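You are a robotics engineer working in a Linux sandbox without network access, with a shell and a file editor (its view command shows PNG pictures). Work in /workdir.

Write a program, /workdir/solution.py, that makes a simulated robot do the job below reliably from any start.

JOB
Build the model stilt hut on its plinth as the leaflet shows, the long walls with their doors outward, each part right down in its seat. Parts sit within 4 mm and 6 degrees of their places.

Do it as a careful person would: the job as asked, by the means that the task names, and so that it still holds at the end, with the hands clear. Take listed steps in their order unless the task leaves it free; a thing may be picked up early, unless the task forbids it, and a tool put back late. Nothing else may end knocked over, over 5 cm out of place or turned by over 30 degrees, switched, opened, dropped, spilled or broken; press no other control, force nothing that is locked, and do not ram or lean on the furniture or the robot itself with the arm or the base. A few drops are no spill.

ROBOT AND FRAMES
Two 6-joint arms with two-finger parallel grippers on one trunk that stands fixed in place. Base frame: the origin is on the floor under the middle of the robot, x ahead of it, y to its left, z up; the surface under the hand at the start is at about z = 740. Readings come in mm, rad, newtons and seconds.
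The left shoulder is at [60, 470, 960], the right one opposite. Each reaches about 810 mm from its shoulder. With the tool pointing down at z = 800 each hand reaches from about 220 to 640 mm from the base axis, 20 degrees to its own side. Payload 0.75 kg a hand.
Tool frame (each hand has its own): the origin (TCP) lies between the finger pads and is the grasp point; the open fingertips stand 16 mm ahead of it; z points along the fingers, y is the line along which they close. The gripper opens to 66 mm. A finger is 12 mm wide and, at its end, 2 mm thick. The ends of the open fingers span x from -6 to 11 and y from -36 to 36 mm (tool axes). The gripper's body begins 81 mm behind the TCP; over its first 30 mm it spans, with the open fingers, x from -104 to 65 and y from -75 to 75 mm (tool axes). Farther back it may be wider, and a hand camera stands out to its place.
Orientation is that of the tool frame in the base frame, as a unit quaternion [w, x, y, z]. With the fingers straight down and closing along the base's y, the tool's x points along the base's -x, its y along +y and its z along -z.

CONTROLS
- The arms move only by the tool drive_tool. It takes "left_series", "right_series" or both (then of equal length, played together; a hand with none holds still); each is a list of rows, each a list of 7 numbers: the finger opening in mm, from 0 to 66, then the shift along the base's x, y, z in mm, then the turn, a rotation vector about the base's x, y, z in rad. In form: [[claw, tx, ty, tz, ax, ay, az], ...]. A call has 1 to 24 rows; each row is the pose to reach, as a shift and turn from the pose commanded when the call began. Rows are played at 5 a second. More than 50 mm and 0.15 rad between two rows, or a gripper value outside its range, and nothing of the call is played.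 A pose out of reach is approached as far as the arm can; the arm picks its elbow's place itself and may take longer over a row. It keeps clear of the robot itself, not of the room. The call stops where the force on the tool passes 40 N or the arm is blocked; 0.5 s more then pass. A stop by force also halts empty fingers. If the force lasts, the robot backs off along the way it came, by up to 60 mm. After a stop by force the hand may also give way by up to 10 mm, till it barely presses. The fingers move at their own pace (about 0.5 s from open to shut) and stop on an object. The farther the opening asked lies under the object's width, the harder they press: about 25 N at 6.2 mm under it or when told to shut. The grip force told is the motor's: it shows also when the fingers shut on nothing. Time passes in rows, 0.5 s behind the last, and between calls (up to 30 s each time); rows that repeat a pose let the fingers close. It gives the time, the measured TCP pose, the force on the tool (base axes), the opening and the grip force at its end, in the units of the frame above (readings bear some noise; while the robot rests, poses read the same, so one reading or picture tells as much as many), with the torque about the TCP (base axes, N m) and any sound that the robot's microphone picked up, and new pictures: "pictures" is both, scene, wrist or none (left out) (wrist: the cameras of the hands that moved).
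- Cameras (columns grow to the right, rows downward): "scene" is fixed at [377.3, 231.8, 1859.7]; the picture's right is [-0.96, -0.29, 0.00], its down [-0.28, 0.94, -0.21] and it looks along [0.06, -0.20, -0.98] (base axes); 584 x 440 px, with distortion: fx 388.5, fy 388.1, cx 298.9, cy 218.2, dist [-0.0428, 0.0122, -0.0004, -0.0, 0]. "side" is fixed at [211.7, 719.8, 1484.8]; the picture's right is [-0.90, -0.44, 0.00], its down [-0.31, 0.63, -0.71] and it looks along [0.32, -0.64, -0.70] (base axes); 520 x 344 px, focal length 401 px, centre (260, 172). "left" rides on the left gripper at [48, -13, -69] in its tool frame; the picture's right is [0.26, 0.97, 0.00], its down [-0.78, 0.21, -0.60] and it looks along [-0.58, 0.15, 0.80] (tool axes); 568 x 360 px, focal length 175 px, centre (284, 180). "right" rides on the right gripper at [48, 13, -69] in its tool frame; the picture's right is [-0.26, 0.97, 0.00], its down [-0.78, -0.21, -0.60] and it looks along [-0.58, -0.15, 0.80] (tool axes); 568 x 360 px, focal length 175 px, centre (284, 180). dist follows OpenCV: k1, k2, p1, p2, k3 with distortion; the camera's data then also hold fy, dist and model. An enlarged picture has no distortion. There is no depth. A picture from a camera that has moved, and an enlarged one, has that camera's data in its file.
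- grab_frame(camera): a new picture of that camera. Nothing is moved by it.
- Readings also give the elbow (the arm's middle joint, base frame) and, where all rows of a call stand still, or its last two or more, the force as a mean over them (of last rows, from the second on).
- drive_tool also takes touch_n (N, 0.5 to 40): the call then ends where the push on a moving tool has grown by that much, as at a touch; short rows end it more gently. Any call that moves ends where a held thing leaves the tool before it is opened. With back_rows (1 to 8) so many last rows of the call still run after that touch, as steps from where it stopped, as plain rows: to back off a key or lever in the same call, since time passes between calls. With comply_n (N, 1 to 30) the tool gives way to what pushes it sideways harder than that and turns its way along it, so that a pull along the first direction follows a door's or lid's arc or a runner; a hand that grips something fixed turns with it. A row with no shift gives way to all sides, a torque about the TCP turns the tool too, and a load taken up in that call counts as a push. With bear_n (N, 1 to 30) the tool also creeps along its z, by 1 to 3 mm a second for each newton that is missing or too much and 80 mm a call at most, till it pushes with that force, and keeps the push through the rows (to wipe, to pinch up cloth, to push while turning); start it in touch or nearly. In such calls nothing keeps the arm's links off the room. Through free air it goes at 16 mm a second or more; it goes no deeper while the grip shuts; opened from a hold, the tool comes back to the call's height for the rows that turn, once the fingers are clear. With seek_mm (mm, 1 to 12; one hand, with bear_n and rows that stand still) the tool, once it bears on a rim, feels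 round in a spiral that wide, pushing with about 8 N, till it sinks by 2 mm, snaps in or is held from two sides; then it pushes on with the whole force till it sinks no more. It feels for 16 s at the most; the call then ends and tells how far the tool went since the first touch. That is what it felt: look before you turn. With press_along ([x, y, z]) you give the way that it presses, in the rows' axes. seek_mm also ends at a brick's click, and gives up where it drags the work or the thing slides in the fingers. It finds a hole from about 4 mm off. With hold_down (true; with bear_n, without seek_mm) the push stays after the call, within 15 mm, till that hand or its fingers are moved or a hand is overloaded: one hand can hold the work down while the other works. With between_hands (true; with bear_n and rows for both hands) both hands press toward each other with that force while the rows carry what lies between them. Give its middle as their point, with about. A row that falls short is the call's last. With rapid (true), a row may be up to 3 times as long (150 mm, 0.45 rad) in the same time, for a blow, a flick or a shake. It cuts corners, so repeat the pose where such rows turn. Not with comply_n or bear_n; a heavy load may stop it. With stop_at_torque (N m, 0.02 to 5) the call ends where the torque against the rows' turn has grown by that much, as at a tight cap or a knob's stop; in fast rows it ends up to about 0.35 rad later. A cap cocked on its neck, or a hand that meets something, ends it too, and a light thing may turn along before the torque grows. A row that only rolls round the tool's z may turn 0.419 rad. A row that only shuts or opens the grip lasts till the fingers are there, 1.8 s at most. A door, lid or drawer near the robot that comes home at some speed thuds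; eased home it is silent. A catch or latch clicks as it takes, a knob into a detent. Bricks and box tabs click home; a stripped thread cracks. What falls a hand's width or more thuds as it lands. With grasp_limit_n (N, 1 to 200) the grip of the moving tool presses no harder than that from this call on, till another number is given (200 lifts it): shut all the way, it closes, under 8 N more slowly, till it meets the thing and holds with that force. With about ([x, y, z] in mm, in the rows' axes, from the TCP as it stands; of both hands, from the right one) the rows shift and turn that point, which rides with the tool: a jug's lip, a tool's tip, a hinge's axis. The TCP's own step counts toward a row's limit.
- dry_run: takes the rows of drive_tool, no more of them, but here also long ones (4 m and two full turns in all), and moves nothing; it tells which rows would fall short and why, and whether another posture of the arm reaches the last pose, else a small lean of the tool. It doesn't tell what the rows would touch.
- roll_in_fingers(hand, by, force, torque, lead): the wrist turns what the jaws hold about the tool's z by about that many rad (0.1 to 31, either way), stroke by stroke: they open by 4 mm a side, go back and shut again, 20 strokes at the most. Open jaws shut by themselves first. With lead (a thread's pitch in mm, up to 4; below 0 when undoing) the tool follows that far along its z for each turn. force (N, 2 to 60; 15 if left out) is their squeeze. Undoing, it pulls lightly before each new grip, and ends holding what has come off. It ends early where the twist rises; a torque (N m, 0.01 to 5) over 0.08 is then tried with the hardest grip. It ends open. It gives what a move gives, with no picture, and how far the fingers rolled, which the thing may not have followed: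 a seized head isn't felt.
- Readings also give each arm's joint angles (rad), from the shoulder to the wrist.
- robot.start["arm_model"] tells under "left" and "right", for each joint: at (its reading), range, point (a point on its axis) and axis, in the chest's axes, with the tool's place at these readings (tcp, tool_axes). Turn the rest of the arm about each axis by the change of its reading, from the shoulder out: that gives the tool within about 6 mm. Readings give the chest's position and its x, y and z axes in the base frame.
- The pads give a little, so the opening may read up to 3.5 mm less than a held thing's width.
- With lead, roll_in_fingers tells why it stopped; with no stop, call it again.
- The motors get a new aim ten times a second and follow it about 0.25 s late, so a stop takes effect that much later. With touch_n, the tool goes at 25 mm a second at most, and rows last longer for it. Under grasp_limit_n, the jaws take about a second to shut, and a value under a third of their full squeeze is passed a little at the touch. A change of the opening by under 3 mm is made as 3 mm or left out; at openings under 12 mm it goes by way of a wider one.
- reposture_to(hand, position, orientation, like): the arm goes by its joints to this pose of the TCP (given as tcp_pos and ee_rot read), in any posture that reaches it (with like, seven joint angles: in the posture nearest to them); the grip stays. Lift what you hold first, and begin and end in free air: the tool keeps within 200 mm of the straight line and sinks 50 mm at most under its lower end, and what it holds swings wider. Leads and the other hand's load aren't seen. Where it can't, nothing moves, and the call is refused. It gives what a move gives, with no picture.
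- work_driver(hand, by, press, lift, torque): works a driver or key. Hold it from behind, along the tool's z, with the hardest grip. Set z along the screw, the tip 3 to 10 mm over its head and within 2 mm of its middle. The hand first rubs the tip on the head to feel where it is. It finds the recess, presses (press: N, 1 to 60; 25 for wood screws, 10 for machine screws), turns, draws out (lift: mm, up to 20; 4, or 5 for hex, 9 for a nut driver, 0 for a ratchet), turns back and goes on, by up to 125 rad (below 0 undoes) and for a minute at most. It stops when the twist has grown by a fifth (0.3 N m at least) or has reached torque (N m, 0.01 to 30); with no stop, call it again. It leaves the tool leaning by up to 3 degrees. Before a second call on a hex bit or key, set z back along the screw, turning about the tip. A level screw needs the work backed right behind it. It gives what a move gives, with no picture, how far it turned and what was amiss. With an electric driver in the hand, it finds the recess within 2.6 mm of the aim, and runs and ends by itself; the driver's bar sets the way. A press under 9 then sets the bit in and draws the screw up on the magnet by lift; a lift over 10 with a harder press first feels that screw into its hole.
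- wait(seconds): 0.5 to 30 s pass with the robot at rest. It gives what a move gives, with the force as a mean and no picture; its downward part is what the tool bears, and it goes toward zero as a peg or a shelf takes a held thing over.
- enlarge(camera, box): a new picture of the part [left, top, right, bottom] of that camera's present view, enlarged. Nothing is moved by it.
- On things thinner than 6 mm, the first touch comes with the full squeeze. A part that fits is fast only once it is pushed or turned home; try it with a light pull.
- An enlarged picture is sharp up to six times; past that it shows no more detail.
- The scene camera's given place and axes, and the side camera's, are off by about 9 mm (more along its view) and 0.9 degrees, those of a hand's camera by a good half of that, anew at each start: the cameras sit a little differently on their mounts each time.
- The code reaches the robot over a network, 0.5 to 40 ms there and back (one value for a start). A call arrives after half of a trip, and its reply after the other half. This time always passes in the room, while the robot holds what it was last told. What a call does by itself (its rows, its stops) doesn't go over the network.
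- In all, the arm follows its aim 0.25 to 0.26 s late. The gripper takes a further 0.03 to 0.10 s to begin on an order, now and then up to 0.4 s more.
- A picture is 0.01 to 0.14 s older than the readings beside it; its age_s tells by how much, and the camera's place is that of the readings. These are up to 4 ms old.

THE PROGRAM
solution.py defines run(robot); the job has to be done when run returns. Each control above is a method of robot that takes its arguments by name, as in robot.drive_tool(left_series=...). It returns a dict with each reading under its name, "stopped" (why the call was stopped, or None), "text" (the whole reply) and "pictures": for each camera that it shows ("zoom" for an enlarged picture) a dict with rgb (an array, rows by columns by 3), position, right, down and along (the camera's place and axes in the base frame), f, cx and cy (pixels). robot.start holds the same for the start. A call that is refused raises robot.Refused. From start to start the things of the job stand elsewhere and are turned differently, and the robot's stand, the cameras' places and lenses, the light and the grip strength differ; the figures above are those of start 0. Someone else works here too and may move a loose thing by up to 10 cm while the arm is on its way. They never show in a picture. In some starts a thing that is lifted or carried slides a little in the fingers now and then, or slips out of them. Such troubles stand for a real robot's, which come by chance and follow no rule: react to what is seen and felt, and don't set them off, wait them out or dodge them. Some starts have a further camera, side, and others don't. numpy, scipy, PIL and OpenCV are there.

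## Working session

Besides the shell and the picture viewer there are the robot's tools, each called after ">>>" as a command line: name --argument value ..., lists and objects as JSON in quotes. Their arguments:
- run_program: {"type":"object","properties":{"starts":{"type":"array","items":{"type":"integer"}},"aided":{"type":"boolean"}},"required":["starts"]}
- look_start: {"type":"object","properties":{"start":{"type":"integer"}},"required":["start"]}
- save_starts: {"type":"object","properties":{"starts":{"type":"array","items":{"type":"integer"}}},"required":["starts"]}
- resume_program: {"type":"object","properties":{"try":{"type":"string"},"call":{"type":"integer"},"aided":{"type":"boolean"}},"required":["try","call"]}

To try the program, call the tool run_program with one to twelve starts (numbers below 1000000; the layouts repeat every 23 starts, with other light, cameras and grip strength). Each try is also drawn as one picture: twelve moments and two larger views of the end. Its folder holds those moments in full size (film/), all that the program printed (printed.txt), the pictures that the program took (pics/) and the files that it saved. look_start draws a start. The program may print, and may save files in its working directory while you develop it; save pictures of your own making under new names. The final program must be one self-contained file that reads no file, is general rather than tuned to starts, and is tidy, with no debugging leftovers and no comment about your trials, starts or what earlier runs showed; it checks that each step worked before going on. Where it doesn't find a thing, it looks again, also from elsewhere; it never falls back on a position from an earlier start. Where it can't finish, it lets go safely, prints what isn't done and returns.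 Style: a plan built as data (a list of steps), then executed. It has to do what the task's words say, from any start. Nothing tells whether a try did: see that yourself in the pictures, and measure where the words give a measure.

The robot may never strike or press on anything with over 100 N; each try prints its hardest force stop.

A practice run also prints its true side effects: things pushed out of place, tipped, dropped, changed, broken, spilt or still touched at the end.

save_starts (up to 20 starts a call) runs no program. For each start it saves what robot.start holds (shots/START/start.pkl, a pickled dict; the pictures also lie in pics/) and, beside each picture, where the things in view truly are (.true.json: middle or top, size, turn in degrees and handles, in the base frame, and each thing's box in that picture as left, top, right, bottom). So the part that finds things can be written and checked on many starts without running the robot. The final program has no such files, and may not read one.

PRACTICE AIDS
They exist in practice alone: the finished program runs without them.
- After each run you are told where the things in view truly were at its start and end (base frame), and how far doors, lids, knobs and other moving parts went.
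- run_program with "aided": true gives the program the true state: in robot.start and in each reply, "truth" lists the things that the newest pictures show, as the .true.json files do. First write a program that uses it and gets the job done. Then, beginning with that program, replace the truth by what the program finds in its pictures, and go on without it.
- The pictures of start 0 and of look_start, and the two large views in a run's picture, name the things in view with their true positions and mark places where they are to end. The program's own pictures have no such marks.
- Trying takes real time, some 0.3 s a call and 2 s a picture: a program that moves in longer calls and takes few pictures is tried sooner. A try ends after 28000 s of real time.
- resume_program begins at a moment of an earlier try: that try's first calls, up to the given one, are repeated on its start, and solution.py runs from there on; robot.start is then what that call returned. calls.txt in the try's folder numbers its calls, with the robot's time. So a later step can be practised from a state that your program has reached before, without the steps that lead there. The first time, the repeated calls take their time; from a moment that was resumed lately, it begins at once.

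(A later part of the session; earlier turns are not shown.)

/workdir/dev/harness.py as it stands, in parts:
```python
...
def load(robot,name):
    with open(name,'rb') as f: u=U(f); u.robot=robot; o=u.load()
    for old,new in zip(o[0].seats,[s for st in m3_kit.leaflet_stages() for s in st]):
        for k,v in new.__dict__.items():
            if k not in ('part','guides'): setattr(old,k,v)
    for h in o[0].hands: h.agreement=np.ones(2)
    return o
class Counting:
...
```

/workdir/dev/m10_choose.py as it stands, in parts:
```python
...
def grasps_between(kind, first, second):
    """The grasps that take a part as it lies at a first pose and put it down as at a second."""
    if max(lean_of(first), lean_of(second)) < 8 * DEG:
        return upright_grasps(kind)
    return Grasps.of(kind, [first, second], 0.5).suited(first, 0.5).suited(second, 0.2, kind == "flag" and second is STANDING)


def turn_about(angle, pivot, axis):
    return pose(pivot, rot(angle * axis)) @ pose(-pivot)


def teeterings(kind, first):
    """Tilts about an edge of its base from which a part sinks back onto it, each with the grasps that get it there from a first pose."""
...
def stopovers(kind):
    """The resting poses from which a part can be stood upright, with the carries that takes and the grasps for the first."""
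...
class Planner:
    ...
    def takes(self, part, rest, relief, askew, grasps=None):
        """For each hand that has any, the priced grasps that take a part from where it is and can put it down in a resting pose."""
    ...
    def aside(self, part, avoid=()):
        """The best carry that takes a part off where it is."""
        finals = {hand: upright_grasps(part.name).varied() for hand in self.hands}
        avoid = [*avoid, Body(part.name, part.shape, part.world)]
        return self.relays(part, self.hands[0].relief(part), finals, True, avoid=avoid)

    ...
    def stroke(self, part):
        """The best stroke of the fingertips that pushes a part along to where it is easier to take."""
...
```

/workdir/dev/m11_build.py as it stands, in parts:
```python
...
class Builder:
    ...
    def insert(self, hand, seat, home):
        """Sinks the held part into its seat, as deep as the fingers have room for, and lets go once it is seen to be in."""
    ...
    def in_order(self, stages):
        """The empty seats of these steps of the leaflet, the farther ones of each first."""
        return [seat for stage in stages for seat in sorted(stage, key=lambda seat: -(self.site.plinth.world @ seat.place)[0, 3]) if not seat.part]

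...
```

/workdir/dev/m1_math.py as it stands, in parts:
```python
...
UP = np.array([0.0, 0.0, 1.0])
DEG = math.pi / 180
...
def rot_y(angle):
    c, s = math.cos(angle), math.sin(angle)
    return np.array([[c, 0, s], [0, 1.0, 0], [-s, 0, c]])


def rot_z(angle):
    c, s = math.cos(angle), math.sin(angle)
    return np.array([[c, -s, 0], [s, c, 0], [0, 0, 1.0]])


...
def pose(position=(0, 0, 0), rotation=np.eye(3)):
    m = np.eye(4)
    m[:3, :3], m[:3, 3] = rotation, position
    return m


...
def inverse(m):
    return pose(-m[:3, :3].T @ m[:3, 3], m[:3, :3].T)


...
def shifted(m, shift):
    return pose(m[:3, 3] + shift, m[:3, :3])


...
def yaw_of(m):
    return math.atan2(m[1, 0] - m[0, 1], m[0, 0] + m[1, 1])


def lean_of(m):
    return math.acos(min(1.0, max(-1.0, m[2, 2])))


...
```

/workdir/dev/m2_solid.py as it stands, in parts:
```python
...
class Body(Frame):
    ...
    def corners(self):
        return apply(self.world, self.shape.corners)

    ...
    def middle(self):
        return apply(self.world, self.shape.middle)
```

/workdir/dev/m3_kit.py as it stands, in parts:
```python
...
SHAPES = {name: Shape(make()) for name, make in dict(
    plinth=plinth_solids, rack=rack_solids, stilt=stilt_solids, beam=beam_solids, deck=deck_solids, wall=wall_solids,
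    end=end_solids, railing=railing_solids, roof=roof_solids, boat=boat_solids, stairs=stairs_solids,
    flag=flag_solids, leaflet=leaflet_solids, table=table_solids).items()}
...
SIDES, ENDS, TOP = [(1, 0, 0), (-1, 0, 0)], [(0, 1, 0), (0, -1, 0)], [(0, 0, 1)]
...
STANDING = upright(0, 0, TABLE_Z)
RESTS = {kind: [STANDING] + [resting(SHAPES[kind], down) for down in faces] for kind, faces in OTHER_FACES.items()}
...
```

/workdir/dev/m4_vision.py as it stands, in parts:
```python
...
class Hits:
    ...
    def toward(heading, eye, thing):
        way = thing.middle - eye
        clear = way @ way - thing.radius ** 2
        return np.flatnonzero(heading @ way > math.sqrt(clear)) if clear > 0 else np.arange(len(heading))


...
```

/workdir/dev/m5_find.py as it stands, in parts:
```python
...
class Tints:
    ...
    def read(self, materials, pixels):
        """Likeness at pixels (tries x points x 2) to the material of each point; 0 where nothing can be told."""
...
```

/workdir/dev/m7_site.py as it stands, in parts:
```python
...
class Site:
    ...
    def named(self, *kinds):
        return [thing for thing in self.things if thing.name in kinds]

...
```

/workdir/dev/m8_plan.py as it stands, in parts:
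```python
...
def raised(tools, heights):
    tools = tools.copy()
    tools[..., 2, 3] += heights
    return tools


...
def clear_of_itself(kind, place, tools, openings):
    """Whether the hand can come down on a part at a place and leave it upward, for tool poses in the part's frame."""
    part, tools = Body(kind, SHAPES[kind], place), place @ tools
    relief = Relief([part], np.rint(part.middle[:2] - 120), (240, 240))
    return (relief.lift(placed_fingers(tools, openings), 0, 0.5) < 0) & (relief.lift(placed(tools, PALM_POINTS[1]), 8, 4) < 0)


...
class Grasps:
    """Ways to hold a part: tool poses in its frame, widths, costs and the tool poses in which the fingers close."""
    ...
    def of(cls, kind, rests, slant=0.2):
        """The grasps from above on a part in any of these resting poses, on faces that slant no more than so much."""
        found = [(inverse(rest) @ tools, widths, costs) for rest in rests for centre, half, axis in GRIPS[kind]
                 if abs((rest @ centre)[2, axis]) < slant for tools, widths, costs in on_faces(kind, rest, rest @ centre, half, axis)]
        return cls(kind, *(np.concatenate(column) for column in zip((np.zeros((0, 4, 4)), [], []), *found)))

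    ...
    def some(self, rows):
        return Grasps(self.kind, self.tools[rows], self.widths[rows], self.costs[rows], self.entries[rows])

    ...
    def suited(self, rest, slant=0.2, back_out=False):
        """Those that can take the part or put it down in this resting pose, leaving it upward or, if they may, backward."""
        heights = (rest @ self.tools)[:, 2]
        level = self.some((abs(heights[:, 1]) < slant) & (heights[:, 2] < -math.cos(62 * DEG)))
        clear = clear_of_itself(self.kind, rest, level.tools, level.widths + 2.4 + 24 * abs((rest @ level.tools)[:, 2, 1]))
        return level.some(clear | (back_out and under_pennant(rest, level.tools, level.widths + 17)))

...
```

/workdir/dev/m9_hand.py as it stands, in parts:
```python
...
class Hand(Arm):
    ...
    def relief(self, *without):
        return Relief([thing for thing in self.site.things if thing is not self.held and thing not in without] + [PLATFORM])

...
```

```bash
cd /workdir; cat dev/m9_hand.py
```

```text
from m8_plan import *
# ---------------------------------------------------------------- what one hand can do

FIRM, SOFT = 200, 1
DROOP = 16.0


def eased(first, last, rows):
    """So many steps between two sets of joint angles, shorter ones at both ends."""
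    steps = np.minimum(np.minimum(np.arange(1, rows + 3), np.arange(rows + 2, 0, -1)), 3)
    return list(first + np.outer(np.cumsum(steps) / steps.sum(), last - first))


def overlap(part, tool):
    """How far the fingertips reach down past the top of a part."""
    return part.corners[:, 2].max() - placed_fingers(tool[None], [20])[0, :, 2].min()


class Opening:
    """Where a seat's opening may truly be, sideways of where it is seen, given the tries that have missed it."""

    GUESSES = np.array([(x, y, 0) for x in range(-9, 10) for y in range(-9, 10)]) / 3

    def __init__(self, seat):
        self.gates, self.push, self.inside = seat.gates, seat.push, seat.gates[-1][0] - 3.2
        self.odds = (1 + np.square(self.GUESSES).sum(1) / 4) ** -3

    def passes(self, offsets, play):
        return 1 / (1 + np.square((self.GUESSES - offsets[..., None, :])[..., :2] / play).sum(-1) ** 2)

    def likeliest(self):
        return self.GUESSES[(math.prod(self.passes(self.GUESSES, play) for _, play in self.gates) @ self.odds).argmax()]

    def missed(self, offset, height):
        """Takes in that a try at an offset has ended at a height; tells whether one of the gates accounts for that."""
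        if height > self.gates[0][0] + 3:
            return False
        for level, play in self.gates:
            through = height < level - 2.2 and level > self.gates[-1][0]
            self.odds *= 0.1 + (self.passes(offset, play) if through else 1 - self.passes(offset, play))
            if not through:
                return True


class Hand(Arm):
    def __init__(self, site, name):
        super().__init__(site.robot, name)
        self.site, self.held, self.squeeze, self.agreement = site, None, FIRM, np.ones(2)
        self.parking = self.aimed((80, 250, 1080), -85, 0, 0)

    def aimed(self, position, heading, tilt, roll):
        """A tool pose given for the left hand, in degrees, mirrored for the right one."""
        s = self.side
        return pose(np.multiply(position, (1, s, 1)), rot_z(s * heading * DEG) @ rot_y(math.pi - tilt * DEG) @ rot_z(s * roll * DEG))

    def relief(self, *without):
        return Relief([thing for thing in self.site.things if thing is not self.held and thing not in without] + [PLATFORM])

    def intrusion(self, relief, tools, margin, opening=0.0, droop=1.0):
        """By how much the hand and what it holds, which may slide down by so much, would have to rise to be clear at each pose."""
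        need = hand_lift(relief, self, tools, np.full(len(tools), max(self.width, opening)), margin)
        if self.held:
            need = np.maximum(need, relief.lift(placed(tools @ self.held.local, self.held.shape.start), margin, droop))
        return need

    # ---- moving

    def send(self, commands, **options):
        stopped = super().send(commands, **options)
        if self.held and self.width < 3:
            part, self.held = self.held, None
            self.site.forget(part)
            raise Trouble(f"the {part.name} has slipped out of the fingers")
        return stopped

    def crossing(self, first, last):
        tools = [self.kinematics.forward(q) for q in np.linspace(first, last, 9)]
        gaps = np.array([gap_between(a, b) for a, b in zip(tools, tools[1:])])
        pace = max(np.linalg.norm(gaps[:, :3], axis=1).max() / 42, np.linalg.norm(gaps[:, 3:], axis=1).max() / 0.125)
        return eased(first, last, math.ceil(8 * pace))

    def route(self, goal, opening):
        """Joint angles that lead up, and those that lead across and down to a pose, no higher than it takes to clear everything."""
        relief, ends = self.relief(), (self.hand.world, goal)
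        for level in np.arange(min(end[2, 3] for end in ends), 1150, 12):
            rises = [np.linspace(0, h, math.ceil(h / 14) + 1) for h in (max(level - end[2, 3], 0) for end in ends)]
            up, down = (np.array([lifted(self, end, h) for h in rise]) for end, rise in zip(ends, rises))
            first, last = (np.clip(self.joints(leg), LOWEST, HIGHEST) for leg in (up, down))
            across = self.crossing(first[-1], last[-1])
            tools = np.array([self.actual.tool(q) for q in np.linspace(first[-1], last[-1], 2 * len(across))])
            drawn_in = [tool for tool in down if norm(tool[:2, 3] - goal[:2, 3]) > 2]
            if (self.intrusion(relief, tools, 12, opening, DROOP).max() < -8
                    and (not drawn_in or self.intrusion(relief, np.array(drawn_in), 2, opening).max() < 0)):
                return [*first[1:], *first[1:][-1:]], [*across, *last[1:][-1:], *last[-2::-1]]
        raise Trouble("there is no free way for the hand")

    def travel(self, goal, opening=None):
        """Goes to a pose over all that stands in between; the fingers take a new opening once they are up."""
        opening = self.opening if opening is None else float(np.clip(opening, 0, WIDEST))
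        (up, onward), self.bias = self.route(goal, opening), np.eye(4)
        if up and opening != self.opening:
            self.unhindered(self.follow(up))
            up = []
        self.opening = opening
        self.unhindered(self.follow(up + onward, hold=1))
        if self.astray:
            self.repost(self.commanded)

    def unhindered(self, stopped):
        if stopped:
            raise Trouble(f"the {self.name} hand was stopped on its way")

    def move(self, goal, pace=5.0, learn=True):
        """Moves the tool along a straight line, by so many mm a row."""
        start = self.hand.world
        gap = gap_between(start, goal)
        count = math.ceil(max(norm(gap[:3]) / pace, norm(gap[3:]) / 0.05, 0.1))
        self.unhindered(self.follow([self.joints(blend(start, goal, (i + 1) / count)) for i in range(count)], learn))

    def rise(self, height):
        self.move(lifted(self, self.hand.world, height), learn=False)

    def care(self, points):
        """How much each shift and turn of the tool matters when these points of it have to meet their places."""
        return 1 / np.array([0.4, 0.4, 1.2, 0.7 * DEG, 0.7 * DEG, min(0.8 * DEG, 0.8 / (norm(points[0] - points[-1]) + 1))])

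    def miss(self, goal, points):
        return np.linalg.norm((apply(goal, points) - apply(self.hand.world, points))[:, :2], axis=1).max()

    def hover(self, goal, points, within, tries=4):
        """Creeps down to a pose till some points of the tool lie near enough to their places sideways."""
        while tries > 0:
            above = self.hand.world[2, 3] - goal[2, 3]
            if self.miss(goal, points) < within and -1.5 < above < 1.5:
                return
            self.unhindered(self.creep(raised(goal, max(0.45 * above * (above > 5), above - 14)), points.mean(0), self.care(points)))
            tries -= above < 5 or self.hand.world[2, 3] - goal[2, 3] > max(0.85 * above, above - 6)
            note("  hover", self.miss(goal, points), self.hand.world[2, 3] - goal[2, 3])  # dev

    def lower(self, goal, points, past=0.0, push=6.5):
        """Goes down in short steps to a pose or so far past it; tells how far above it the hand has come to rest."""
        above = aim = self.hand.world[2, 3] - goal[2, 3]
        for _ in range(30):
            if above < 0.7 - past or above - aim >= push or aim <= -past - 3.5:
                break
            before, aim = above, max(min(aim, above) - 3.0, min(-past, aim - 1.5))
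            stopped = self.creep(raised(goal, aim), points.mean(0), self.care(points) * (1, 1, 2, 1, 1, 1), learn=False)
            above = self.hand.world[2, 3] - goal[2, 3]
            note("  lower", aim, apply(self.hand.world, points.mean(0)) - apply(goal, points.mean(0)), gap_between(goal, self.hand.world)[3:] / DEG, np.array(self.reply[self.name + "_contact_force"]), stopped)  # dev
            if stopped:
                break
            if above > before + 1:
                aim = above
        return above

    def haul(self, shift):
        """Drags what the fingers hold across the table, leading the soft joints by the pull that it takes."""
        start, way, pull = self.hand.world, unit(shift), 3 * unit(shift)
        for _ in range(int(norm(shift) / 2) + 20):
            done = (self.hand.world[:3, 3] - start[:3, 3]) @ way
            if done > norm(shift) - 1.5 or norm(pull) > 22 or self.width < 3:
                break
            goal = shifted(start, min(done + 4, norm(shift)) * way)
            q = self.joints(goal)
            lead = self.slack.leads(q, np.sign(self.joints(shifted(goal, way)) - q), 0.0)
            self.unhindered(self.send([q + lead + pull @ self.kinematics.jacobian(q)[:3] / STIFFNESS] * 2))
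            pull += np.clip(0.25 * (goal[:3, 3] - self.hand.world[:3, 3]), -1, 1)
            note("  haul", done, pull, gap_between(goal, self.hand.world) * [1, 1, 1, 57, 57, 57], self.width, np.array(self.reply[self.name + "_contact_force"]))  # dev
        self.relax()

    def sweep(self, shift):
        """Pushes a light thing along with the fingertips and leaves it."""
        for step in (shift, -8 * unit(shift)):
            self.move(shifted(self.hand.world, step), learn=False)
        self.rise(60)

    def relax(self):
        """Stops pushing on what the hand touches."""
        self.send([self.q + self.slack.leads(self.q, np.zeros(6), self.commanded - self.q)])

    def set_opening(self, opening):
        self.opening = float(np.clip(opening, 0, WIDEST))
        self.send([self.commanded] * 2)

    def set_squeeze(self, newtons):
        if newtons != self.squeeze:
            self.squeeze = newtons
            self.send([self.commanded] * 4, grasp_limit_n=newtons)

    def park(self):
        if norm(self.hand.world[:3, 3] - self.parking[:3, 3]) > 60:
            self.travel(self.parking)

    # ---- looking

    def look(self, point, sought, *doubts):
        """Corrects the poses of the hand, of the things near a point and, within the first doubt that will do, of the sought one.

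        Tells how well the sought one's edges agree, and notes other things whose edges don't."""
        site = self.site
        shots = [site.hand_shot(self), site.hand_shot(self, point, 2.2)]
        known = [thing for thing in site.things if thing.name != "leaflet" and thing is not sought
                 and norm(thing.middle - point) < 170 + thing.shape.radius]
        others, given = site.things + self.fingers + [site.table], {thing: thing.local for thing in known + [sought]}
        free = {self.hand: spread(1.2, 0.3)}
        for thing in known:
            if thing.parent is None:
                free[thing] = planar(thing, 1.0, 0.3) if thing is site.plinth else planar(thing, 2.0, 2.0)
            elif thing is not self.held:
                thing.local, free[thing] = thing.home, spread(0.5, 0.5, 0.3, 0.6)
        if known:
            Fit([(shots[0], known)], free, others).settle((6,))
        best = (-1.0,)
        for doubt in doubts:
            sought.local = given[sought]
            alone = Fit([(shot, [sought]) for shot in shots], {sought: doubt}, others, 3.0)
            support = alone.search((4.0, 2.0), 400, 200).settle((5, 3)).support(sought)[0]
            note("  alone", support, twist_between(given[sought], sought.local) * [1, 1, 1, 57, 57, 57])  # dev
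            if support > best[0] + 0.06:
                best = support, sought.local, doubt
            if support > 0.9:
                break
        sought.local = given[sought]
        fit = Fit([(shot, known + [sought]) for shot in shots], {**free, sought: best[2]}, others)
        sought.local = best[1]
        support = fit.settle((4, 3)).support(sought)[0]
        sought.vote = hue_vote(shots[1], sought, others)
        note("  votes", sought.name, support, sought.vote, sought.votes)  # dev
        support *= sought.vote > -0.65 or support > 0.9
        show("look", fit)  # dev
        note("  each", [(t.name, t.parent is site.plinth, round(float(s), 2), int(n)) for t in known for s, n in [fit.support(t)] if n > 10 and s < 0.65])  # dev
        amiss = [thing for thing in known for share, count in [fit.support(thing)] if count > 40 and share < 0.35]
        plain = [thing for thing in known for share, count in [fit.support(thing)] if count > 150 and share > 0.85]
        site.suspects = [thing for thing in site.suspects if thing not in amiss + plain] + amiss
        for thing in amiss + [sought] * int(support < 0.45):
            thing.local = given[thing]
        seen, sought.doubt, self.agreement = self.hand.local, fit.covariance(sought), np.array([support, fit.support(*known)[0]])
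        if fit.support(*known, sought)[0] > 0.55:
            self.actual.learn(self.q, self.camera.world, fit.covariance(self.hand) + spread(0.7, 0.15))
            self.bias = inverse(self.actual.tool(self.q)) @ seen
        self.update()
        note("  look", sought.name, np.array(fit.support(sought)), "vote", sought.vote, "all", np.array(fit.support(*known)), "bias", twist_between(np.eye(4), self.bias) * [1, 1, 1, 57, 57, 57], "sd", np.sqrt(np.diag(fit.covariance(sought))) * [1, 1, 1, 57, 57, 57])  # dev
        return support

    def behold(self, part, point, doubt):
        """Looks at a part that rests somewhere and may be so far off its pose, or askew; tells whether it is there."""
        doubts = spread(0.7, 0.7), spread(0.7, 0.7, 0.3, doubt)
        if part.parent is None:
            near, far = planar(part, 1.5, 1.5), (doubt, 1.2 * doubt)
            doubts = near, planar(part, *far), near + lengthwise(part, 20), planar(part, *far, 0.7 * doubt, 1.3 * doubt)
        part.support = self.look(point, part, *doubts)
        if part.name == "deck" and part.support > 0.55:
            if wrong_way_up(self.site.hand_shot(self, part.middle, 2.2), part, self.site.things + self.fingers):
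                part.local = part.local @ pose((0, 0, DECK_TOP), rot_y(math.pi))
                note("  OVERTURNED")  # dev
        part.home, part.sure = part.local, part.support > 0.55
        return part.sure

    def plain_view(self, tool):
        """A pose with a free way to this one in which the held part stands out well against what lies behind it."""
        part, site = self.held, self.site
        tools = np.array([lifted(self, shifted(tool, (x, y, 0)), z) for z in (0, 25) for x in (0, -24, 24) for y in (0, -24, 24)])
        relief, fair = self.relief(), np.isfinite(strain(self, tools))
        for share, margin in ((0, 7), (0.25, 6), (0.5, 4), (0.75, 2)):
            fair &= self.intrusion(relief, tools + share * (raised(tool, -4) - tools), margin) < 0
        shot = Shot(site.lenses[self.name], self.camera)
        outline = Outline(shot, [part], self.fingers)
        pixels = np.vstack([outline.pixel + step * outline.across for step in (-7, -3, 3, 7)])
        best = np.inf, tools[0]
        for option in tools[fair] if len(pixels) else ():
            shot.frame = Frame(option @ self.camera.local)
            behind = Hits(shot, [thing for thing in site.things if thing is not part], pixels).material
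            alike = (behind != UNKNOWN) & (abs(PALETTE[behind] - PALETTE[part.shape.solids[0].material]).max(1) < 40)
            best = min(best, (alike.mean() + 0.0005 * norm(option[:3, 3] - tool[:3, 3]), option), key=lambda item: item[0])
        note("  view", best[1][:3, 3] - tool[:3, 3], fair.sum())  # dev
        return best[1]

    # ---- taking and putting

    def free_opening(self, relief, tool, width, most):
        """The widest opening up to so much over a width at which the fingers keep clear at a pose."""
        for extra in np.arange(most, 5, -2.0):
            opening = min(width + extra, WIDEST)
            if relief.lift(placed_fingers(tool[None], [opening]), 3, 0.0)[0] < 0:
                return opening
        return min(width + 5, WIDEST)

    def close_on(self, thing, entry, width, over):
        """Comes down from so far above a tool pose, given in a thing's frame, and shuts the fingers on so much of a width."""
        relief, pads = self.relief(thing), PAD_MIDDLE[None]
        opening = self.free_opening(relief, thing.world @ entry, width, 21)
        self.travel(lifted(self, thing.world @ entry, over + 22), opening)
        for doubt, height in ((5.0, over + 6), (1.5, min(over, 7))):
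            if not self.behold(thing, apply(thing.world @ entry, PAD_MIDDLE), doubt):
                raise Trouble(f"the {thing.name} isn't where it was")
            if np.isinf(rate_tools(self, self.relief(thing), (thing.world @ entry)[None], np.array([width + 7]), 20, 2.5, 0.4)[0][0]):
                raise Trouble(f"there is no room to take the {thing.name} this way")
            self.hover(raised(thing.world @ entry, height), pads, 1.5)
        if self.lower(thing.world @ entry, pads) > 3:
            raise Trouble(f"the fingers don't get down to the {thing.name}")
        self.set_opening(0)
        note("  gripped", self.width, width, twist_between(thing.world @ entry, self.hand.world))  # dev
        if not -4.5 < self.width - width < 2.5:
            self.set_opening(opening)
            raise Trouble(f"the fingers don't hold the {thing.name}")

    def get_beside(self, thing, tool, opening):
        """Brings the fingers down beside a thing, to a tool pose given in its frame."""
        self.travel(lifted(self, thing.world @ tool, 45), opening)
        if not self.behold(thing, apply(thing.world @ tool, TIP), 5.0):
            raise Trouble(f"the {thing.name} isn't where it was")
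        self.hover(raised(thing.world @ tool, 18), TIP[None], 1.5)
        if self.lower(thing.world @ tool, TIP[None]) > 3:
            raise Trouble(f"the fingers don't get down beside the {thing.name}")

    def pick(self, part, grasp, entry, width):
        self.close_on(part, entry, width, overlap(part, part.world @ entry))
        off = twist_between(part.world @ entry, self.hand.world) * (1, 0, 1, 0, 1, 0)
        self.held, part.parent, part.local = part, self.hand, inverse(grasp @ nudge(off))
        part.doubt = self.play(0.7, 1.5, 0.3, 0.6) * (1 if np.allclose(grasp, entry) else 6)
        part.was = part.local  # dev
        self.rise(20)

    def play(self, shift, turn, across=0.1, askew=0.2):
        """The covariance of the held part's pose if it slides and turns so much between the pads."""
        sizes = [shift, across, shift, askew * DEG, turn * DEG, askew * DEG]
        spin = spread(0.0, turn * (self.held.name == "flag"), 0.0, 0.0)
        return carried(np.diag(np.square(sizes)), inverse(self.held.local) @ pose(PAD_MIDDLE)) + spin

    def holding(self, place):
        """The tool pose that puts the held part at a place."""
        return place @ inverse(self.held.local)

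    def see_hold(self, *plays):
        """Finds how the part sits in the fingers now, having moved there by any of so many mm and degrees; tells whether it could."""
        part = self.held
        doubts = [part.doubt + self.play(*play) for play in plays]
        seen = self.look(apply(part.world, part.shape.middle * (1, 1, 0.3)), part, *doubts) > 0.45
        note("  in hand", twist_between(part.was, part.local) * [1, 1, 1, 57, 57, 57])  # dev
        return seen

    def check_hold(self, *plays):
        if not self.see_hold(*plays):
            raise Trouble(f"the {self.held.name} doesn't sit in the fingers as it should")
        if self.site.plinth in self.site.suspects:
            raise Trouble("the plinth isn't where it was")

    def bring(self, place):
        """Carries the held part to over a place and looks how it sits in the fingers."""
        self.travel(self.plain_view(lifted(self, self.holding(place), 16)))
        self.check_hold((0.1, 0.2), (4, 10), (12, 3))

    def room_at(self, tools, rise, spare):
        """Costs of tool poses for letting the held part go, and how far above each the hand has to stay."""
        return rate_tools(self, self.relief(), tools, np.full(len(tools), self.width + 5), rise, spare, 0.4)

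    def headroom(self, place, rise, spare):
        """How far over a place the held part has to be let go, for lack of room for the hand, if that is no more than can be spared."""
        (cost,), (least,) = self.room_at(self.holding(place)[None], rise, spare)
        if np.isinf(cost):
            raise Trouble(f"there is no room to set the {self.held.name} down as it is held")
        return least

    def align(self, aim, feet, within):
        """Brings these points of the held part just over their places, in the pose that aim tells as the pictures show it."""
        self.move(lifted(self, self.holding(aim()), 12))
        self.hover(self.holding(raised(aim(), 6)), apply(self.held.local, feet), 2 * within, 2)
        self.check_hold((0.05, 0.1, 0.03, 0.05), (3, 6))
        self.hover(self.holding(raised(aim(), 2.2)), apply(self.held.local, feet), within)

    def sink(self, place, feet, past=0.0, push=6.5):
        """Lowers the held part to a place; tells how far above it it has come to rest."""
        return self.lower(self.holding(place), apply(self.held.local, feet), past, push)

    def peck(self, place, feet, opening):
        """Tries the held part on a seat, each time where its opening most likely is; tells how far above the place it ends."""
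        part, inside = self.held, opening.inside
        for attempt in range(6):
            aim = place @ pose(opening.likeliest())
            if attempt:
                self.rise(2.5)
                self.hover(self.holding(raised(aim, max(height + 2.2, inside + 5))), apply(part.local, feet), 0.6, 3)
            height = self.sink(raised(aim, inside), feet, 0.0, opening.push) + inside
            offset = (apply(inverse(place) @ part.world, feet) - feet).mean(0)
            note("  peck", opening.likeliest()[:2], offset, height)  # dev
            if height < inside + 1.5 or not opening.missed(offset, height):
                break
        return height

    def release(self):
        part = self.held
        self.relax()
        self.held = None
        part.attach(None)
        self.let_go(part)

    def let_go(self, part):
        self.set_opening(self.free_opening(self.relief(part), self.hand.world, self.width + 0.5, 17))
        self.set_squeeze(FIRM)
        if part.name == "flag" and not clear_of_itself("flag", part.world, (inverse(part.world) @ self.hand.world)[None], [self.width])[0]:
            self.move(self.hand.world @ DRAWN_BACK, learn=False)
        self.rise(overlap(part, self.hand.world) + 8)

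    def put_down(self, place, tilt):
        """Sets the held part down at a place, where it is to sink back from a tilt."""
        part, middle = self.held, self.held.shape.middle[None]
        self.bring(place)
        self.headroom(place, 20, 2.5)
        self.align(lambda: place, middle, 2.5)
        above = self.sink(place, middle, 1.5)
        note("  rests", above)  # dev
        self.release()
        part.local, part.tumbled = place @ inverse(tilt), False
        if not self.behold(part, part.middle, 3.0 + 4 * lean_of(tilt)):
            raise Trouble(f"the {part.name} hasn't stayed where it was put")

    def feel_down(self, place):
        """Puts the held part down by touch, where it may not be seen well."""
        part = self.held
        self.travel(lifted(self, self.holding(place), 45))
        self.see_hold((0.5, 1), (4, 10), (10, 25, 1, 3))
        self.move(lifted(self, self.holding(place), 25))
        self.sink(place, part.shape.middle[None], 10.0)
        self.release()
        part.local, part.sure = place, False

    def press(self, part, touch):
        """Pushes a part down to its home with the shut fingertips; touch is their pose in its frame."""
        self.travel(lifted(self, part.world @ touch, 25), 0.0)
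        self.look(apply(part.world @ touch, TIP), part, spread(0.7, 0.7, 1, 1))
        self.hover(raised(part.world @ touch, 3), TIP[None], 1.2)
        rise = apply(part.local @ touch, TIP)[2] - apply(part.home @ touch, TIP)[2]
        above = self.lower(raised(part.world @ touch, -rise), TIP[None], 1.0, 5.5)
        note("  pressed", rise, above)  # dev
        self.rise(20)
        self.set_opening(30)
```

```bash
cd /workdir; grep -n "STEP" runs/092_start306/log.txt | head -16 | cut -c1-80; grep -n "def deck_solids" -A14 dev/m3_kit.py; grep -n "class Relief" -A48 dev/m2_solid.py; cat > dev/t72.py <<'E'
import sys; sys.path.insert(0,'/workdir/dev')
from m11_build import *
import harness,time
class R: pass
b,n=harness.load(R(),'/workdir/runs/092_start306/ck13.pkl')
site=b.site
for t in site.things: print(t.name,t.middle.round(),round(yaw_of(t.world)/DEG),t.parent is site.plinth)
print([s.label for s in b.seats if s.part])
print([(round(lean_of(r)/DEG),c,len(g)) for r,c,g in stopovers('deck')])
print([(round(lean_of(t)/DEG),len(g)) for t,g in teeterings('deck',RESTS['deck'][1])])
E
python3 dev/t72.py
```

```text
1:STEP 0 er_the_table call 0
16:STEP 1 and_truly_is call 14
29:STEP 2 and_truly_is call 31
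42:STEP 3 ll_the_parts call 49
45:STEP 4 within_reach call 62
46:STEP 5 _parts_ready call 62
47:STEP 6 rt_1_(stilt) call 62
111:STEP 7 rt_2_(stilt) call 105
200:STEP 8 rt_3_(stilt) call 165
272:STEP 9 rt_4_(stilt) call 215
344:STEP 10 art_5_(beam) call 263
409:STEP 11 art_6_(beam) call 306
471:STEP 12 art_7_(deck) call 350
537:STEP 13 art_8_(deck) call 396
600:STEP 14 art_9_(wall) call 435
678:STEP 15 rt_10_(wall) call 487
41:def deck_solids():
42-    return ([box(-88.2, 88.2, -28.15, 28.15, 0, DECK_TOP, "deck")] + [hole(s * SPAN, 0, DECK_TOP, 8.7) for s in BOTH]
43-            + [peg(s * RAIL_X, 0, DECK_TOP, 15.05) for s in BOTH])
44-
45-
46-def wall_solids():
47-    face = 7.05
48-    solids = [box(-53.9, 53.9, -face, face, 0, WALL_TOP, "wall"),
49-              panel(1, -face, -9.8, 9.8, 0.4, 39.4, "white"), panel(1, -face, -7.4, 7.4, 0.4, 36.9, "frame", 2)]
50-    for s in BOTH:
51-        solids += [peg(s * HALF_BAY, 0, WALL_TOP, 57.3),
52-                   box(s * 30.7, s * 34.4, face, 10.55, 0, RIB_TOP, "rib"),
53-                   box(s * 49.85, s * 53.3, face, 10.55, 0, RIB_TOP, "rib"),
54-                   panel(1, -face, s * 18.4, s * 45.5, 17.1, 37.8, "frame"),
55-                   panel(1, -face, s * 24.7, s * 39.15, 17.1, 37.8, "white", 2),
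plinth [496.  90. 756.] -88 False
rack [341. 253. 749.] 89 False
leaflet [718. 119. 871.] 2 False
stilt [480. 137. 785.] -148 True
stilt [567.  54. 785.] 2 True
stilt [482.  52. 785.] -28 True
stilt [564. 139. 785.] 2 True
deck [617. 409. 748.] 19 False
deck [552.  96. 833.] 92 True
roof [ 544. -148.  762.] 97 False
roof [ 562. -257.  762.] -163 False
beam [522. 137. 827.] -88 True
beam [525.  53. 827.] -88 True
wall [280. -24. 769.] -81 False
wall [ 325. -176.  769.] 96 False
stairs [577. 300. 775.] -49 False
boat [ 411. -186.  752.] 32 False
railing [ 529. -392.  756.] 85 False
railing [349.  -4. 756.] 0 False
end [454. -70. 765.] 73 False
end [ 430. -122.  765.] 77 False
flag [287. 293. 796.] -68 False
['front left stilt', 'back left stilt', 'front right stilt', 'back right stilt', 'left beam', 'right beam', 'back deck board']
[(0, 0, 232), (164, 3, 1)]
[(65, 1)]
```

```bash
cd /workdir; cat > dev/t72.py <<'E'
import sys; sys.path.insert(0,'/workdir/dev')
from m11_build import *
import harness,time
class R: pass
b,n=harness.load(R(),'/workdir/runs/092_start306/ck13.pkl')
site=b.site; pl=b.planner
d=[t for t in site.named('deck') if t.parent is None][0]; st=site.named('stairs')[0]
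st.local=shifted(st.local,(-20,120,0))
for flip in (0,180):
    d.local=pose((0,0,0),rot_z((155+flip)*DEG))@RESTS['deck'][1]; d.local=shifted(d.local,(np.array([546,259,0])-d.middle)*(1,1,0))
    print(d.corners.min(0).round(),d.corners.max(0).round(),d.middle)
    rel=b.hands[0].relief(d)
    g=grasps_between('deck',d.world,RESTS['deck'][1]); print('between',len(g))
    print('takes',{h.name:(len(g),g.costs.min()) for h,g in pl.takes(d,RESTS['deck'][1],rel,True).items()})
    print('aside',pl.aside(d).cost,'stroke',pl.stroke(d).cost)
    seat=b.in_order(b.stages)[0]; print(seat.label,pl.toward(seat,[d]).cost)
    for tilt,gr in teeterings('deck',d.world): print(' teeter',lean_of(tilt)/DEG,len(gr),gr.tools[0].round(2))
for x,y,yaw in ((450,400,0),(450,400,90),(450,400,180),(450,400,270),(450,400,45)):
    d.local=pose((0,0,0),rot_z(yaw*DEG))@RESTS['deck'][1]; d.local=shifted(d.local,(np.array([x,y,0])-d.middle)*(1,1,0))
    c=pl.toward(seat,[d]); print(x,y,yaw,c.cost,c.hand and lean_of(c.place)/DEG)
E
python3 dev/t72.py; grep -n "class Relief" -A48 dev/m*.py | cut -d- -f3- | head -60; grep -l "FROM 16" runs/0[6-9]*/log.txt | head; grep -h "RELAY deck.*FROM" runs/0[5-9]*/log.txt | cut -c1-150 | tail -30
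```

```text
[455. 197. 740.] [638. 323. 763.] [546.   259.   747.96]
between 0
takes {}
dev/m3_kit.py:179:class Relief:
    """The height of all that stands on the table, on a grid of millimetres."""

    def __init__(self, bodies, low=(100, -760), size=(880, 1520)):
        self.low, self.grown = np.array(low), {0: np.full(size, TABLE_Z, np.float32)}
        for body in bodies:
            world = body.world
            for solid in body.shape.solids:
                if not solid.paint:
                    self.raise_by(solid, world)

    def raise_by(self, solid, world):
        corners, height = apply(world, solid.corners)[:, :2] - self.low, self.grown[0]
        ends = corners.min(0) - solid.berth, corners.max(0) + 1 + solid.berth
        first, last = (np.clip(np.rint(end), 0, height.shape).astype(int) for end in ends)
        x, y = np.meshgrid(*(np.arange(a, b, dtype=np.float32) + c for a, b, c in zip(first, last, self.low)), indexing="ij")
        top, bottom = np.full(x.shape, np.inf), np.full(x.shape, -np.inf)
        normals = solid.normals @ world[:3, :3].T
        for normal, offset in zip(normals, solid.offsets + solid.berth * np.hypot(normals[:, 0], normals[:, 1])):
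            level = (offset + normal @ world[:3, 3] - normal[0] * x - normal[1] * y) / math.copysign(max(abs(normal[2]), 1e-6), normal[2])
            top, bottom = (np.minimum(top, level), bottom) if math.copysign(1, normal[2]) > 0 else (top, np.maximum(bottom, level))
        cells = height[first[0]:last[0], first[1]:last[1]]
        cells[top >= bottom] = np.maximum(cells, top)[top >= bottom]

    def heights(self, points, margin):
        """The greatest height within a margin round each point."""
        pitch = 1 if margin < 9 else 4
        if margin not in self.grown:
            cells = cv2.dilate(self.grown[0], np.ones((pitch, pitch)))[pitch // 2::pitch, pitch // 2::pitch]
            self.grown[margin] = cv2.dilate(cells, cv2.getStructuringElement(cv2.MORPH_ELLIPSE, (2 * (margin // pitch) + 1,) * 2))
        height = self.grown[margin]
        x, y = (np.clip(((points[..., i] - self.low[i] + 0.5) / pitch).astype(np.int32), 0, height.shape[i] - 1) for i in (0, 1))
        return height[x, y]

    def lift(self, points, margin, over):
        """By how much each cloud of points has to rise to keep a margin sideways and another one upward."""
        return (self.heights(points, margin) + over - points[..., 2]).max(-1)

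    def overhang(self, shape, place):
        """How far the weight of a shape at a place hangs outside the points at which it is borne."""
        points = apply(place, shape.start)
        gaps = points[:, 2] - self.heights(points, 4)
        borne = cv2.convexHull(points[gaps < max(gaps.min(), 0) + 5, :2].astype(np.float32))
        return max(-cv2.pointPolygonTest(borne, apply(place, shape.centre)[:2].tolist(), True), 0)
runs/080_start218/log.txt
== RELAY deck right cost 24.42 tilt 123.46 at [-37.28   0.    -5.2 ]  FROM 163 TO 77 t 1009.9
== RELAY deck left cost 26.87 tilt 129.48 at [-47.28   0.    -9.18]  FROM 179 TO 77 t 1291.8
== RELAY deck left cost 25.7 tilt 130.07 at [36.55 -0.   -5.59]  FROM 165 TO 77 t 1155.8
== RELAY deck left cost 28.8 tilt 122.46 at [ 38.62   0.   -10.64]  FROM 163 TO 65 t 1201.6
== RELAY deck left cost 25.88 tilt 129.0 at [-36.76   0.    -9.28]  FROM 179 TO 77 t 808.3
== RELAY deck left cost 24.85 tilt 128.46 at [36.48  0.   -5.72]  FROM 179 TO 77 t 843.8
== RELAY deck left cost 6.23 tilt 32.0 at [-5.94  0.   16.17]  FROM 7 TO 0 t 651.4
== RELAY deck left cost 26.86 tilt 129.0 at [-36.76   0.    -9.28]  FROM 179 TO 77 t 515.2
== RELAY deck left cost 25.7 tilt 128.46 at [-36.48   0.    -5.72]  FROM 179 TO 77 t 555.0
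== RELAY deck left cost 27.4 tilt 129.0 at [36.76 -0.   -9.28]  FROM 179 TO 77 t 609.8
== RELAY deck left cost 25.6 tilt 128.46 at [36.48  0.   -5.72]  FROM 179 TO 77 t 650.1
== RELAY deck left cost 26.73 tilt 129.0 at [36.76 -0.   -9.28]  FROM 179 TO 77 t 707.9
== RELAY deck left cost 26.26 tilt 128.46 at [-36.48   0.    -5.72]  FROM 179 TO 77 t 753.1
== RELAY deck left cost 27.59 tilt 129.0 at [-36.76  -0.    -9.28]  FROM 179 TO 77 t 810.0
== RELAY deck left cost 26.16 tilt 128.46 at [-36.48   0.    -5.72]  FROM 179 TO 77 t 851.6
== RELAY deck left cost 26.79 tilt 129.0 at [-36.76   0.    -9.28]  FROM 179 TO 77 t 906.9
== RELAY deck left cost 25.73 tilt 128.46 at [36.48  0.   -5.72]  FROM 178 TO 77 t 949.0
== RELAY deck left cost 27.03 tilt 128.99 at [-36.76   0.    -9.26]  FROM 179 TO 77 t 1008.7
== RELAY deck left cost 25.76 tilt 128.46 at [36.48  0.   -5.72]  FROM 179 TO 77 t 1047.5
== RELAY deck left cost 28.19 tilt 129.0 at [36.76  0.   -9.28]  FROM 179 TO 77 t 1108.8
== RELAY deck left cost 9.74 tilt 23.0 at [54.28  0.   18.8 ]  FROM 19 TO 0 t 1072.2Traceback (most recent call last):
  File "/workdir/dev/t72.py", line 15, in <module>
    print('aside',pl.aside(d).cost,'stroke',pl.stroke(d).cost)
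                  ~~~~~~~~^^^
  File "/workdir/dev/m10_choose.py", line 210, in aside
    return self.relays(part, self.hands[0].relief(part), finals, True, avoid=avoid)
           ~~~~~~~~~~~^^^^^^^^^^^^^^^^^^^^^^^^^^^^^^^^^^^^^^^^^^^^^^^^^^^^^^^^^^^^^
  File "/workdir/dev/m10_choose.py", line 183, in relays
    takes = {hand: grasps.varied() for hand, grasps in self.takes(part, None, relief, False, grasps).items()}
                                                       ~~~~~~~~~~^^^^^^^^^^^^^^^^^^^^^^^^^^^^^^^^^^^
  File "/workdir/dev/m10_choose.py", line 112, in takes
    costs = {hand: rate_tools(hand, relief, part.world @ grasps.entries, grasps.widths + 9, 30, 1.5)[0] for hand in self.hands if len(grasps)}
                   ~~~~~~~~~~^^^^^^^^^^^^^^^^^^^^^^^^^^^^^^^^^^^^^^^^^^^^^^^^^^^^^^^^^^^^^^^^^^^^^^^
  File "/workdir/dev/m8_plan.py", line 80, in rate_tools
    cost, lift = np.maximum(strain(arm, tools, caution), strain(arm, raised(tools, rise), caution)), np.zeros(len(tools))
                            ~~~~~~^^^^^^^^^^^^^^^^^^^^^
  File "/workdir/dev/m8_plan.py", line 53, in strain
    q = arm.actual.joints(tools) + arm.actual.zero
        ^^^^^^^^^^
AttributeError: 'Hand' object has no attribute 'actual'
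```

```bash
cd /workdir; python3 - <<'E'
s=open('dev/harness.py').read()
s=s.replace("    for h in o[0].hands: h.agreement=np.ones(2)\n","    for h in o[0].hands: h.agreement=np.ones(2); h.__dict__.setdefault('actual',h.__dict__.get('truth'))\n")
open('dev/harness.py','w').write(s)
E
cat dev/replay.py | head -40; ls runs/094_start329/pics | grep png | sort -n | head -24 | tr '\n' ' '; cat runs/094_start329/pics/495_scene.json; python3 dev/t72.py
```

```text
"re-sends the recorded calls of a run and prints how the seated things truly move"
import json, numpy as np
def run(robot):
    cfg=json.load(open('/workdir/dev/cfg.json')); last={}; first=None
    for l in open('/workdir/runs/%s/calls.jsonl'%cfg['run']):
        n,k,a,r,st=json.loads(l)
        if not cfg['from']<n<=cfg['to'] or k!='drive_tool': continue
        rep=robot.drive_tool(**a); name=next(x for x in a if x.endswith('_series'))[:-7]
        t=robot.grab_frame(camera='scene')['truth']; t=t['things'] if isinstance(t,dict) else t
        if first is None: first=1; json.dump(t,open('truth0.json','w'))
        out=[]; cnt={}
        for th in t:
            i=cnt[th['name']]=cnt.get(th['name'],0)+1; key=th['name'].split()[-1][:4]+th['name'][0]+str(i)
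            v=np.r_[th['centre'],th['tilt']].astype(float)
            if key in last and abs(v-last[key]).max()>cfg.get('eps',0.6): out.append('%s %s'%(key,np.round(v-last[key],1).tolist())); last[key]=v
            last.setdefault(key,v)
        print(n,np.round(rep[name+'_tcp_pos'],1).tolist(),np.round(np.array(rep[name+'_tcp_pos'])-r[name+'_tcp_pos'],1).tolist(),rep[name+'_grip_width'],'THUD'*('thud' in rep['text']),'; '.join(out))
000_left.png 000_right.png 000_scene.png 000_side.png 003_scene.png 004_zoom.png 005_zoom.png 006_zoom.png 007_zoom.png 008_zoom.png 009_zoom.png 010_zoom.png 011_zoom.png 015_zoom.png 017_zoom.png 019_left.png 022_left.png 026_left.png 030_left.png 033_left.png 038_zoom.png 040_zoom.png 042_right.png 045_right.png {"position": [131.0, 368.3, 1827.6], "right": [-0.6583, -0.7527, 0.0], "down": [-0.7076, 0.6189, -0.341], "along": [0.2567, -0.2245, -0.9401], "f": 497.0, "cx": 298.9, "cy": 218.2, "fy": 496.6, "dist": [-0.0428, 0.0122, -0.0004, -0.0, 0], "model": "radial", "age_s": 0.027}[455. 197. 740.] [638. 323. 763.] [546.   259.   747.96]
between 0
takes {}
aside 25.78402751394863 stroke inf
front deck board 27.545875780615276
 teeter 65.4558329397198 1 [[  0.54   0.    -0.84  38.62]
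 [  0.     1.     0.     0.  ]
 [  0.84   0.     0.54 -10.64]
 [  0.     0.     0.     1.  ]]
[454. 195. 740.] [637. 321. 763.] [546.   259.   747.96]
between 0
takes {}
aside inf stroke 11.113907541647718
front deck board inf
 teeter 65.4558329397198 1 [[  0.54   0.    -0.84  38.62]
 [  0.     1.     0.     0.  ]
 [  0.84   0.     0.54 -10.64]
 [  0.     0.     0.     1.  ]]
450 400 0 inf None
450 400 90 27.05546927002232 65.4558329397198
450 400 180 inf None
450 400 270 32.957920443807886 65.4558329397198
450 400 45 inf None
```

```bash
cd /workdir; cat > dev/t73.py <<'E'
import sys; sys.path.insert(0,'/workdir/dev')
from m11_build import *
kind='deck'; shape=SHAPES[kind]
for first in (RESTS['deck'][1], pose((0,0,0),rot_z(0.6))@RESTS['deck'][1], raised(pose((0,0,0),rot_y(math.pi)),755)):
  print('first',lean_of(first)/DEG)
  for outward in np.array(SIDES + ENDS, float):
    pivot, axis = outward * (shape.corners[shape.corners[:, 2] < 0.1] @ outward).max(), np.cross(UP, outward)
    for angle in math.atan2((pivot - shape.centre) @ outward, shape.centre[2]) - np.array([10, 22, 38]) * DEG:
        tilt = turn_about(angle, pivot, axis); second=STANDING@tilt
        g=Grasps.of(kind, [first, second], 0.5); n=[len(g)]
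        h1=(first@g.tools)[:,2]; h2=(second@g.tools)[:,2]
        n.append(int(((h1[:,2]<-math.cos(62*DEG))&(h2[:,2]<-math.cos(62*DEG))).sum()))
        n.append(len(g.suited(first,0.5).some(np.arange(0))) )
        g1=g.suited(first,0.5); h2=(second@g1.tools)[:,2]; n.append(int((h2[:,2]<-math.cos(62*DEG)).sum()))
        g=g1.suited(second,0.2); n.append(len(g))
        for sunk in (turn_about(share * angle, pivot, axis) for share in (0.8, 0.6, 0.4)):
            g = g.some(clear_of_itself(kind, STANDING @ sunk, inverse(sunk) @ tilt @ g.tools, g.widths + 9)); n.append(len(g))
        if outward[0]: print(outward,round(angle/DEG),n,g.tools[:,:3,3].round().tolist()[:6])
E
python3 dev/t73.py
```

```text
first 163.9309604524756
[1. 0. 0.] 77 [506, 109, 0, 0, 0, 0, 0, 0] []
[1. 0. 0.] 65 [526, 38, 0, 0, 0, 0, 0, 0] []
[1. 0. 0.] 49 [539, 0, 0, 0, 0, 0, 0, 0] []
[-1.  0.  0.] 77 [506, 109, 0, 0, 0, 0, 0, 0] []
[-1.  0.  0.] 65 [526, 38, 0, 1, 1, 1, 1, 1] [[39.0, 0.0, -11.0]]
[-1.  0.  0.] 49 [539, 0, 0, 0, 0, 0, 0, 0] []
first 163.9309604524756
[1. 0. 0.] 77 [506, 109, 0, 0, 0, 0, 0, 0] []
[1. 0. 0.] 65 [526, 38, 0, 0, 0, 0, 0, 0] []
[1. 0. 0.] 49 [539, 0, 0, 0, 0, 0, 0, 0] []
[-1.  0.  0.] 77 [506, 109, 0, 0, 0, 0, 0, 0] []
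[-1.  0.  0.] 65 [526, 38, 0, 1, 1, 1, 1, 1] [[39.0, 0.0, -11.0]]
[-1.  0.  0.] 49 [539, 0, 0, 0, 0, 0, 0, 0] []
first 180.0
[1. 0. 0.] 77 [506, 109, 0, 40, 37, 23, 14, 14] [[-27.0, 0.0, -8.0], [-37.0, 0.0, -8.0], [-48.0, 0.0, -8.0], [-59.0, 0.0, -8.0], [-37.0, 0.0, -9.0], [-47.0, 0.0, -9.0]]
[1. 0. 0.] 65 [526, 38, 0, 6, 6, 5, 4, 4] [[-37.0, 0.0, -8.0], [-48.0, 0.0, -8.0], [-59.0, 0.0, -8.0], [-39.0, 0.0, -11.0]]
[1. 0. 0.] 49 [539, 0, 0, 0, 0, 0, 0, 0] []
[-1.  0.  0.] 77 [506, 109, 0, 40, 37, 23, 14, 14] [[60.0, 0.0, -7.0], [57.0, 0.0, -10.0], [47.0, 0.0, -10.0], [58.0, 0.0, -9.0], [47.0, 0.0, -9.0], [37.0, 0.0, -9.0]]
[-1.  0.  0.] 65 [526, 38, 0, 6, 6, 5, 4, 4] [[59.0, 0.0, -8.0], [48.0, 0.0, -8.0], [37.0, 0.0, -8.0], [39.0, 0.0, -11.0]]
[-1.  0.  0.] 49 [539, 0, 0, 0, 0, 0, 0, 0] []
```

```bash
cd /workdir; grep -c "RELAY deck.*FROM 1[67]" runs/0*/log.txt | grep -v ":0"; for f in $(grep -l "RELAY deck.*FROM 1[67]" runs/0*/log.txt); do echo "## $f"; grep -h "RELAY deck.*FROM 1[67]\|TROUBLE\|OVERT\|deck board" $f | cut -c1-140 | head -16; done | head -120
```

```text
runs/051_start108/log.txt:2
runs/051_start92/log.txt:2
runs/054_start125/log.txt:2
runs/061_start143/log.txt:13
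## runs/051_start108/log.txt
TROUBLE the stilt has slipped out of the fingers
TROUBLE the wall has slipped out of the fingers
TROUBLE the stilt has slipped out of the fingers
TROUBLE the left hand was stopped on its way
TROUBLE the stilt has slipped out of the fingers
== back deck board left cost 2.87 tilt 32.0 at [-16.54   0.    16.17]   t 781.4
TROUBLE the deck has slipped out of the fingers
== back deck board left cost 3.0 tilt 32.0 at [16.54  0.   16.17]   t 814.5
TROUBLE the deck has slipped out of the fingers
== back deck board left cost 3.42 tilt 32.0 at [-27.14   0.    16.17]   t 872.4
TROUBLE the deck has slipped out of the fingers
== back deck board left cost 3.14 tilt 40.0 at [17.27  0.   15.16]   t 901.0
TROUBLE the deck has slipped out of the fingers
== back deck board right cost 2.52 tilt 23.0 at [ 9.32  0.   18.8 ]  FROM 19 TO 0 t 979.3
TROUBLE the deck has slipped out of the fingers
== RELAY deck right cost 24.42 tilt 123.46 at [-37.28   0.    -5.2 ]  FROM 163 TO 77 t 1009.9
## runs/051_start92/log.txt
TROUBLE the stilt has slipped out of the fingers
TROUBLE the stilt isn't where it was
TROUBLE the beam has slipped out of the fingers
TROUBLE the beam has slipped out of the fingers
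== back deck board left cost 6.47 tilt 40.0 at [-56.61   0.    18.18]   t 864.9
TROUBLE the deck has slipped out of the fingers
== back deck board left cost 7.28 tilt 40.0 at [-56.61   0.    18.18]   t 909.3
TROUBLE the deck has slipped out of the fingers
== back deck board left cost 5.97 tilt 40.0 at [46.01  0.   18.18]   t 956.0
TROUBLE the deck has slipped out of the fingers
== back deck board left cost 6.55 tilt 51.0 at [36.76  0.   16.98]   t 1007.3
== front deck board left cost 3.94 tilt 23.0 at [11.88  0.   18.8 ]   t 1052.4
TROUBLE the deck has slipped out of the fingers
== front deck board left cost 3.97 tilt 23.0 at [-1.28  0.   18.8 ]   t 1098.6
TROUBLE the deck has slipped out of the fingers
== RELAY deck left cost 25.7 tilt 130.07 at [36.55 -0.   -5.59]  FROM 165 TO 77 t 1155.8
## runs/054_start125/log.txt
TROUBLE the fingers don't hold the stairs
TROUBLE the fingers don't hold the stairs
TROUBLE the fingers don't hold the stairs
TROUBLE the fingers don't hold the stairs
TROUBLE the beam isn't where it was
== back deck board left cost 3.85 tilt 51.0 at [26.16  0.   16.98]   t 746.1
  OVERTURNED
TROUBLE there is no room to take the deck this way
== back deck board left cost 5.68 tilt 40.0 at [-46.01   0.    18.18]   t 766.1
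== RELAY deck left cost 25.88 tilt 129.0 at [-36.76   0.    -9.28]  FROM 179 TO 77 t 808.3
  OVERTURNED
== RELAY deck left cost 24.85 tilt 128.46 at [36.48  0.   -5.72]  FROM 179 TO 77 t 843.8
== front deck board left cost 4.21 tilt 40.0 at [17.27  0.   15.16]   t 882.9
## runs/061_start143/log.txt
== back deck board left cost 4.94 tilt 51.0 at [-26.16   0.    16.98]   t 468.6
  OVERTURNED
TROUBLE there is no room to take the deck this way
== back deck board left cost 5.28 tilt 51.0 at [-36.76   0.    16.98]   t 493.1
  OVERTURNED
TROUBLE there is no room to take the deck this way
== RELAY deck left cost 26.86 tilt 129.0 at [-36.76   0.    -9.28]  FROM 179 TO 77 t 515.2
  OVERTURNED
== RELAY deck left cost 25.7 tilt 128.46 at [-36.48   0.    -5.72]  FROM 179 TO 77 t 555.0
== back deck board left cost 5.14 tilt 51.0 at [-26.16   0.    16.98]   t 595.2
  OVERTURNED
TROUBLE there is no room to take the deck this way
== RELAY deck left cost 27.4 tilt 129.0 at [36.76 -0.   -9.28]  FROM 179 TO 77 t 609.8
  OVERTURNED
== RELAY deck left cost 25.6 tilt 128.46 at [36.48  0.   -5.72]  FROM 179 TO 77 t 650.1
== back deck board left cost 5.04 tilt 51.0 at [-26.16   0.    16.98]   t 689.8
```

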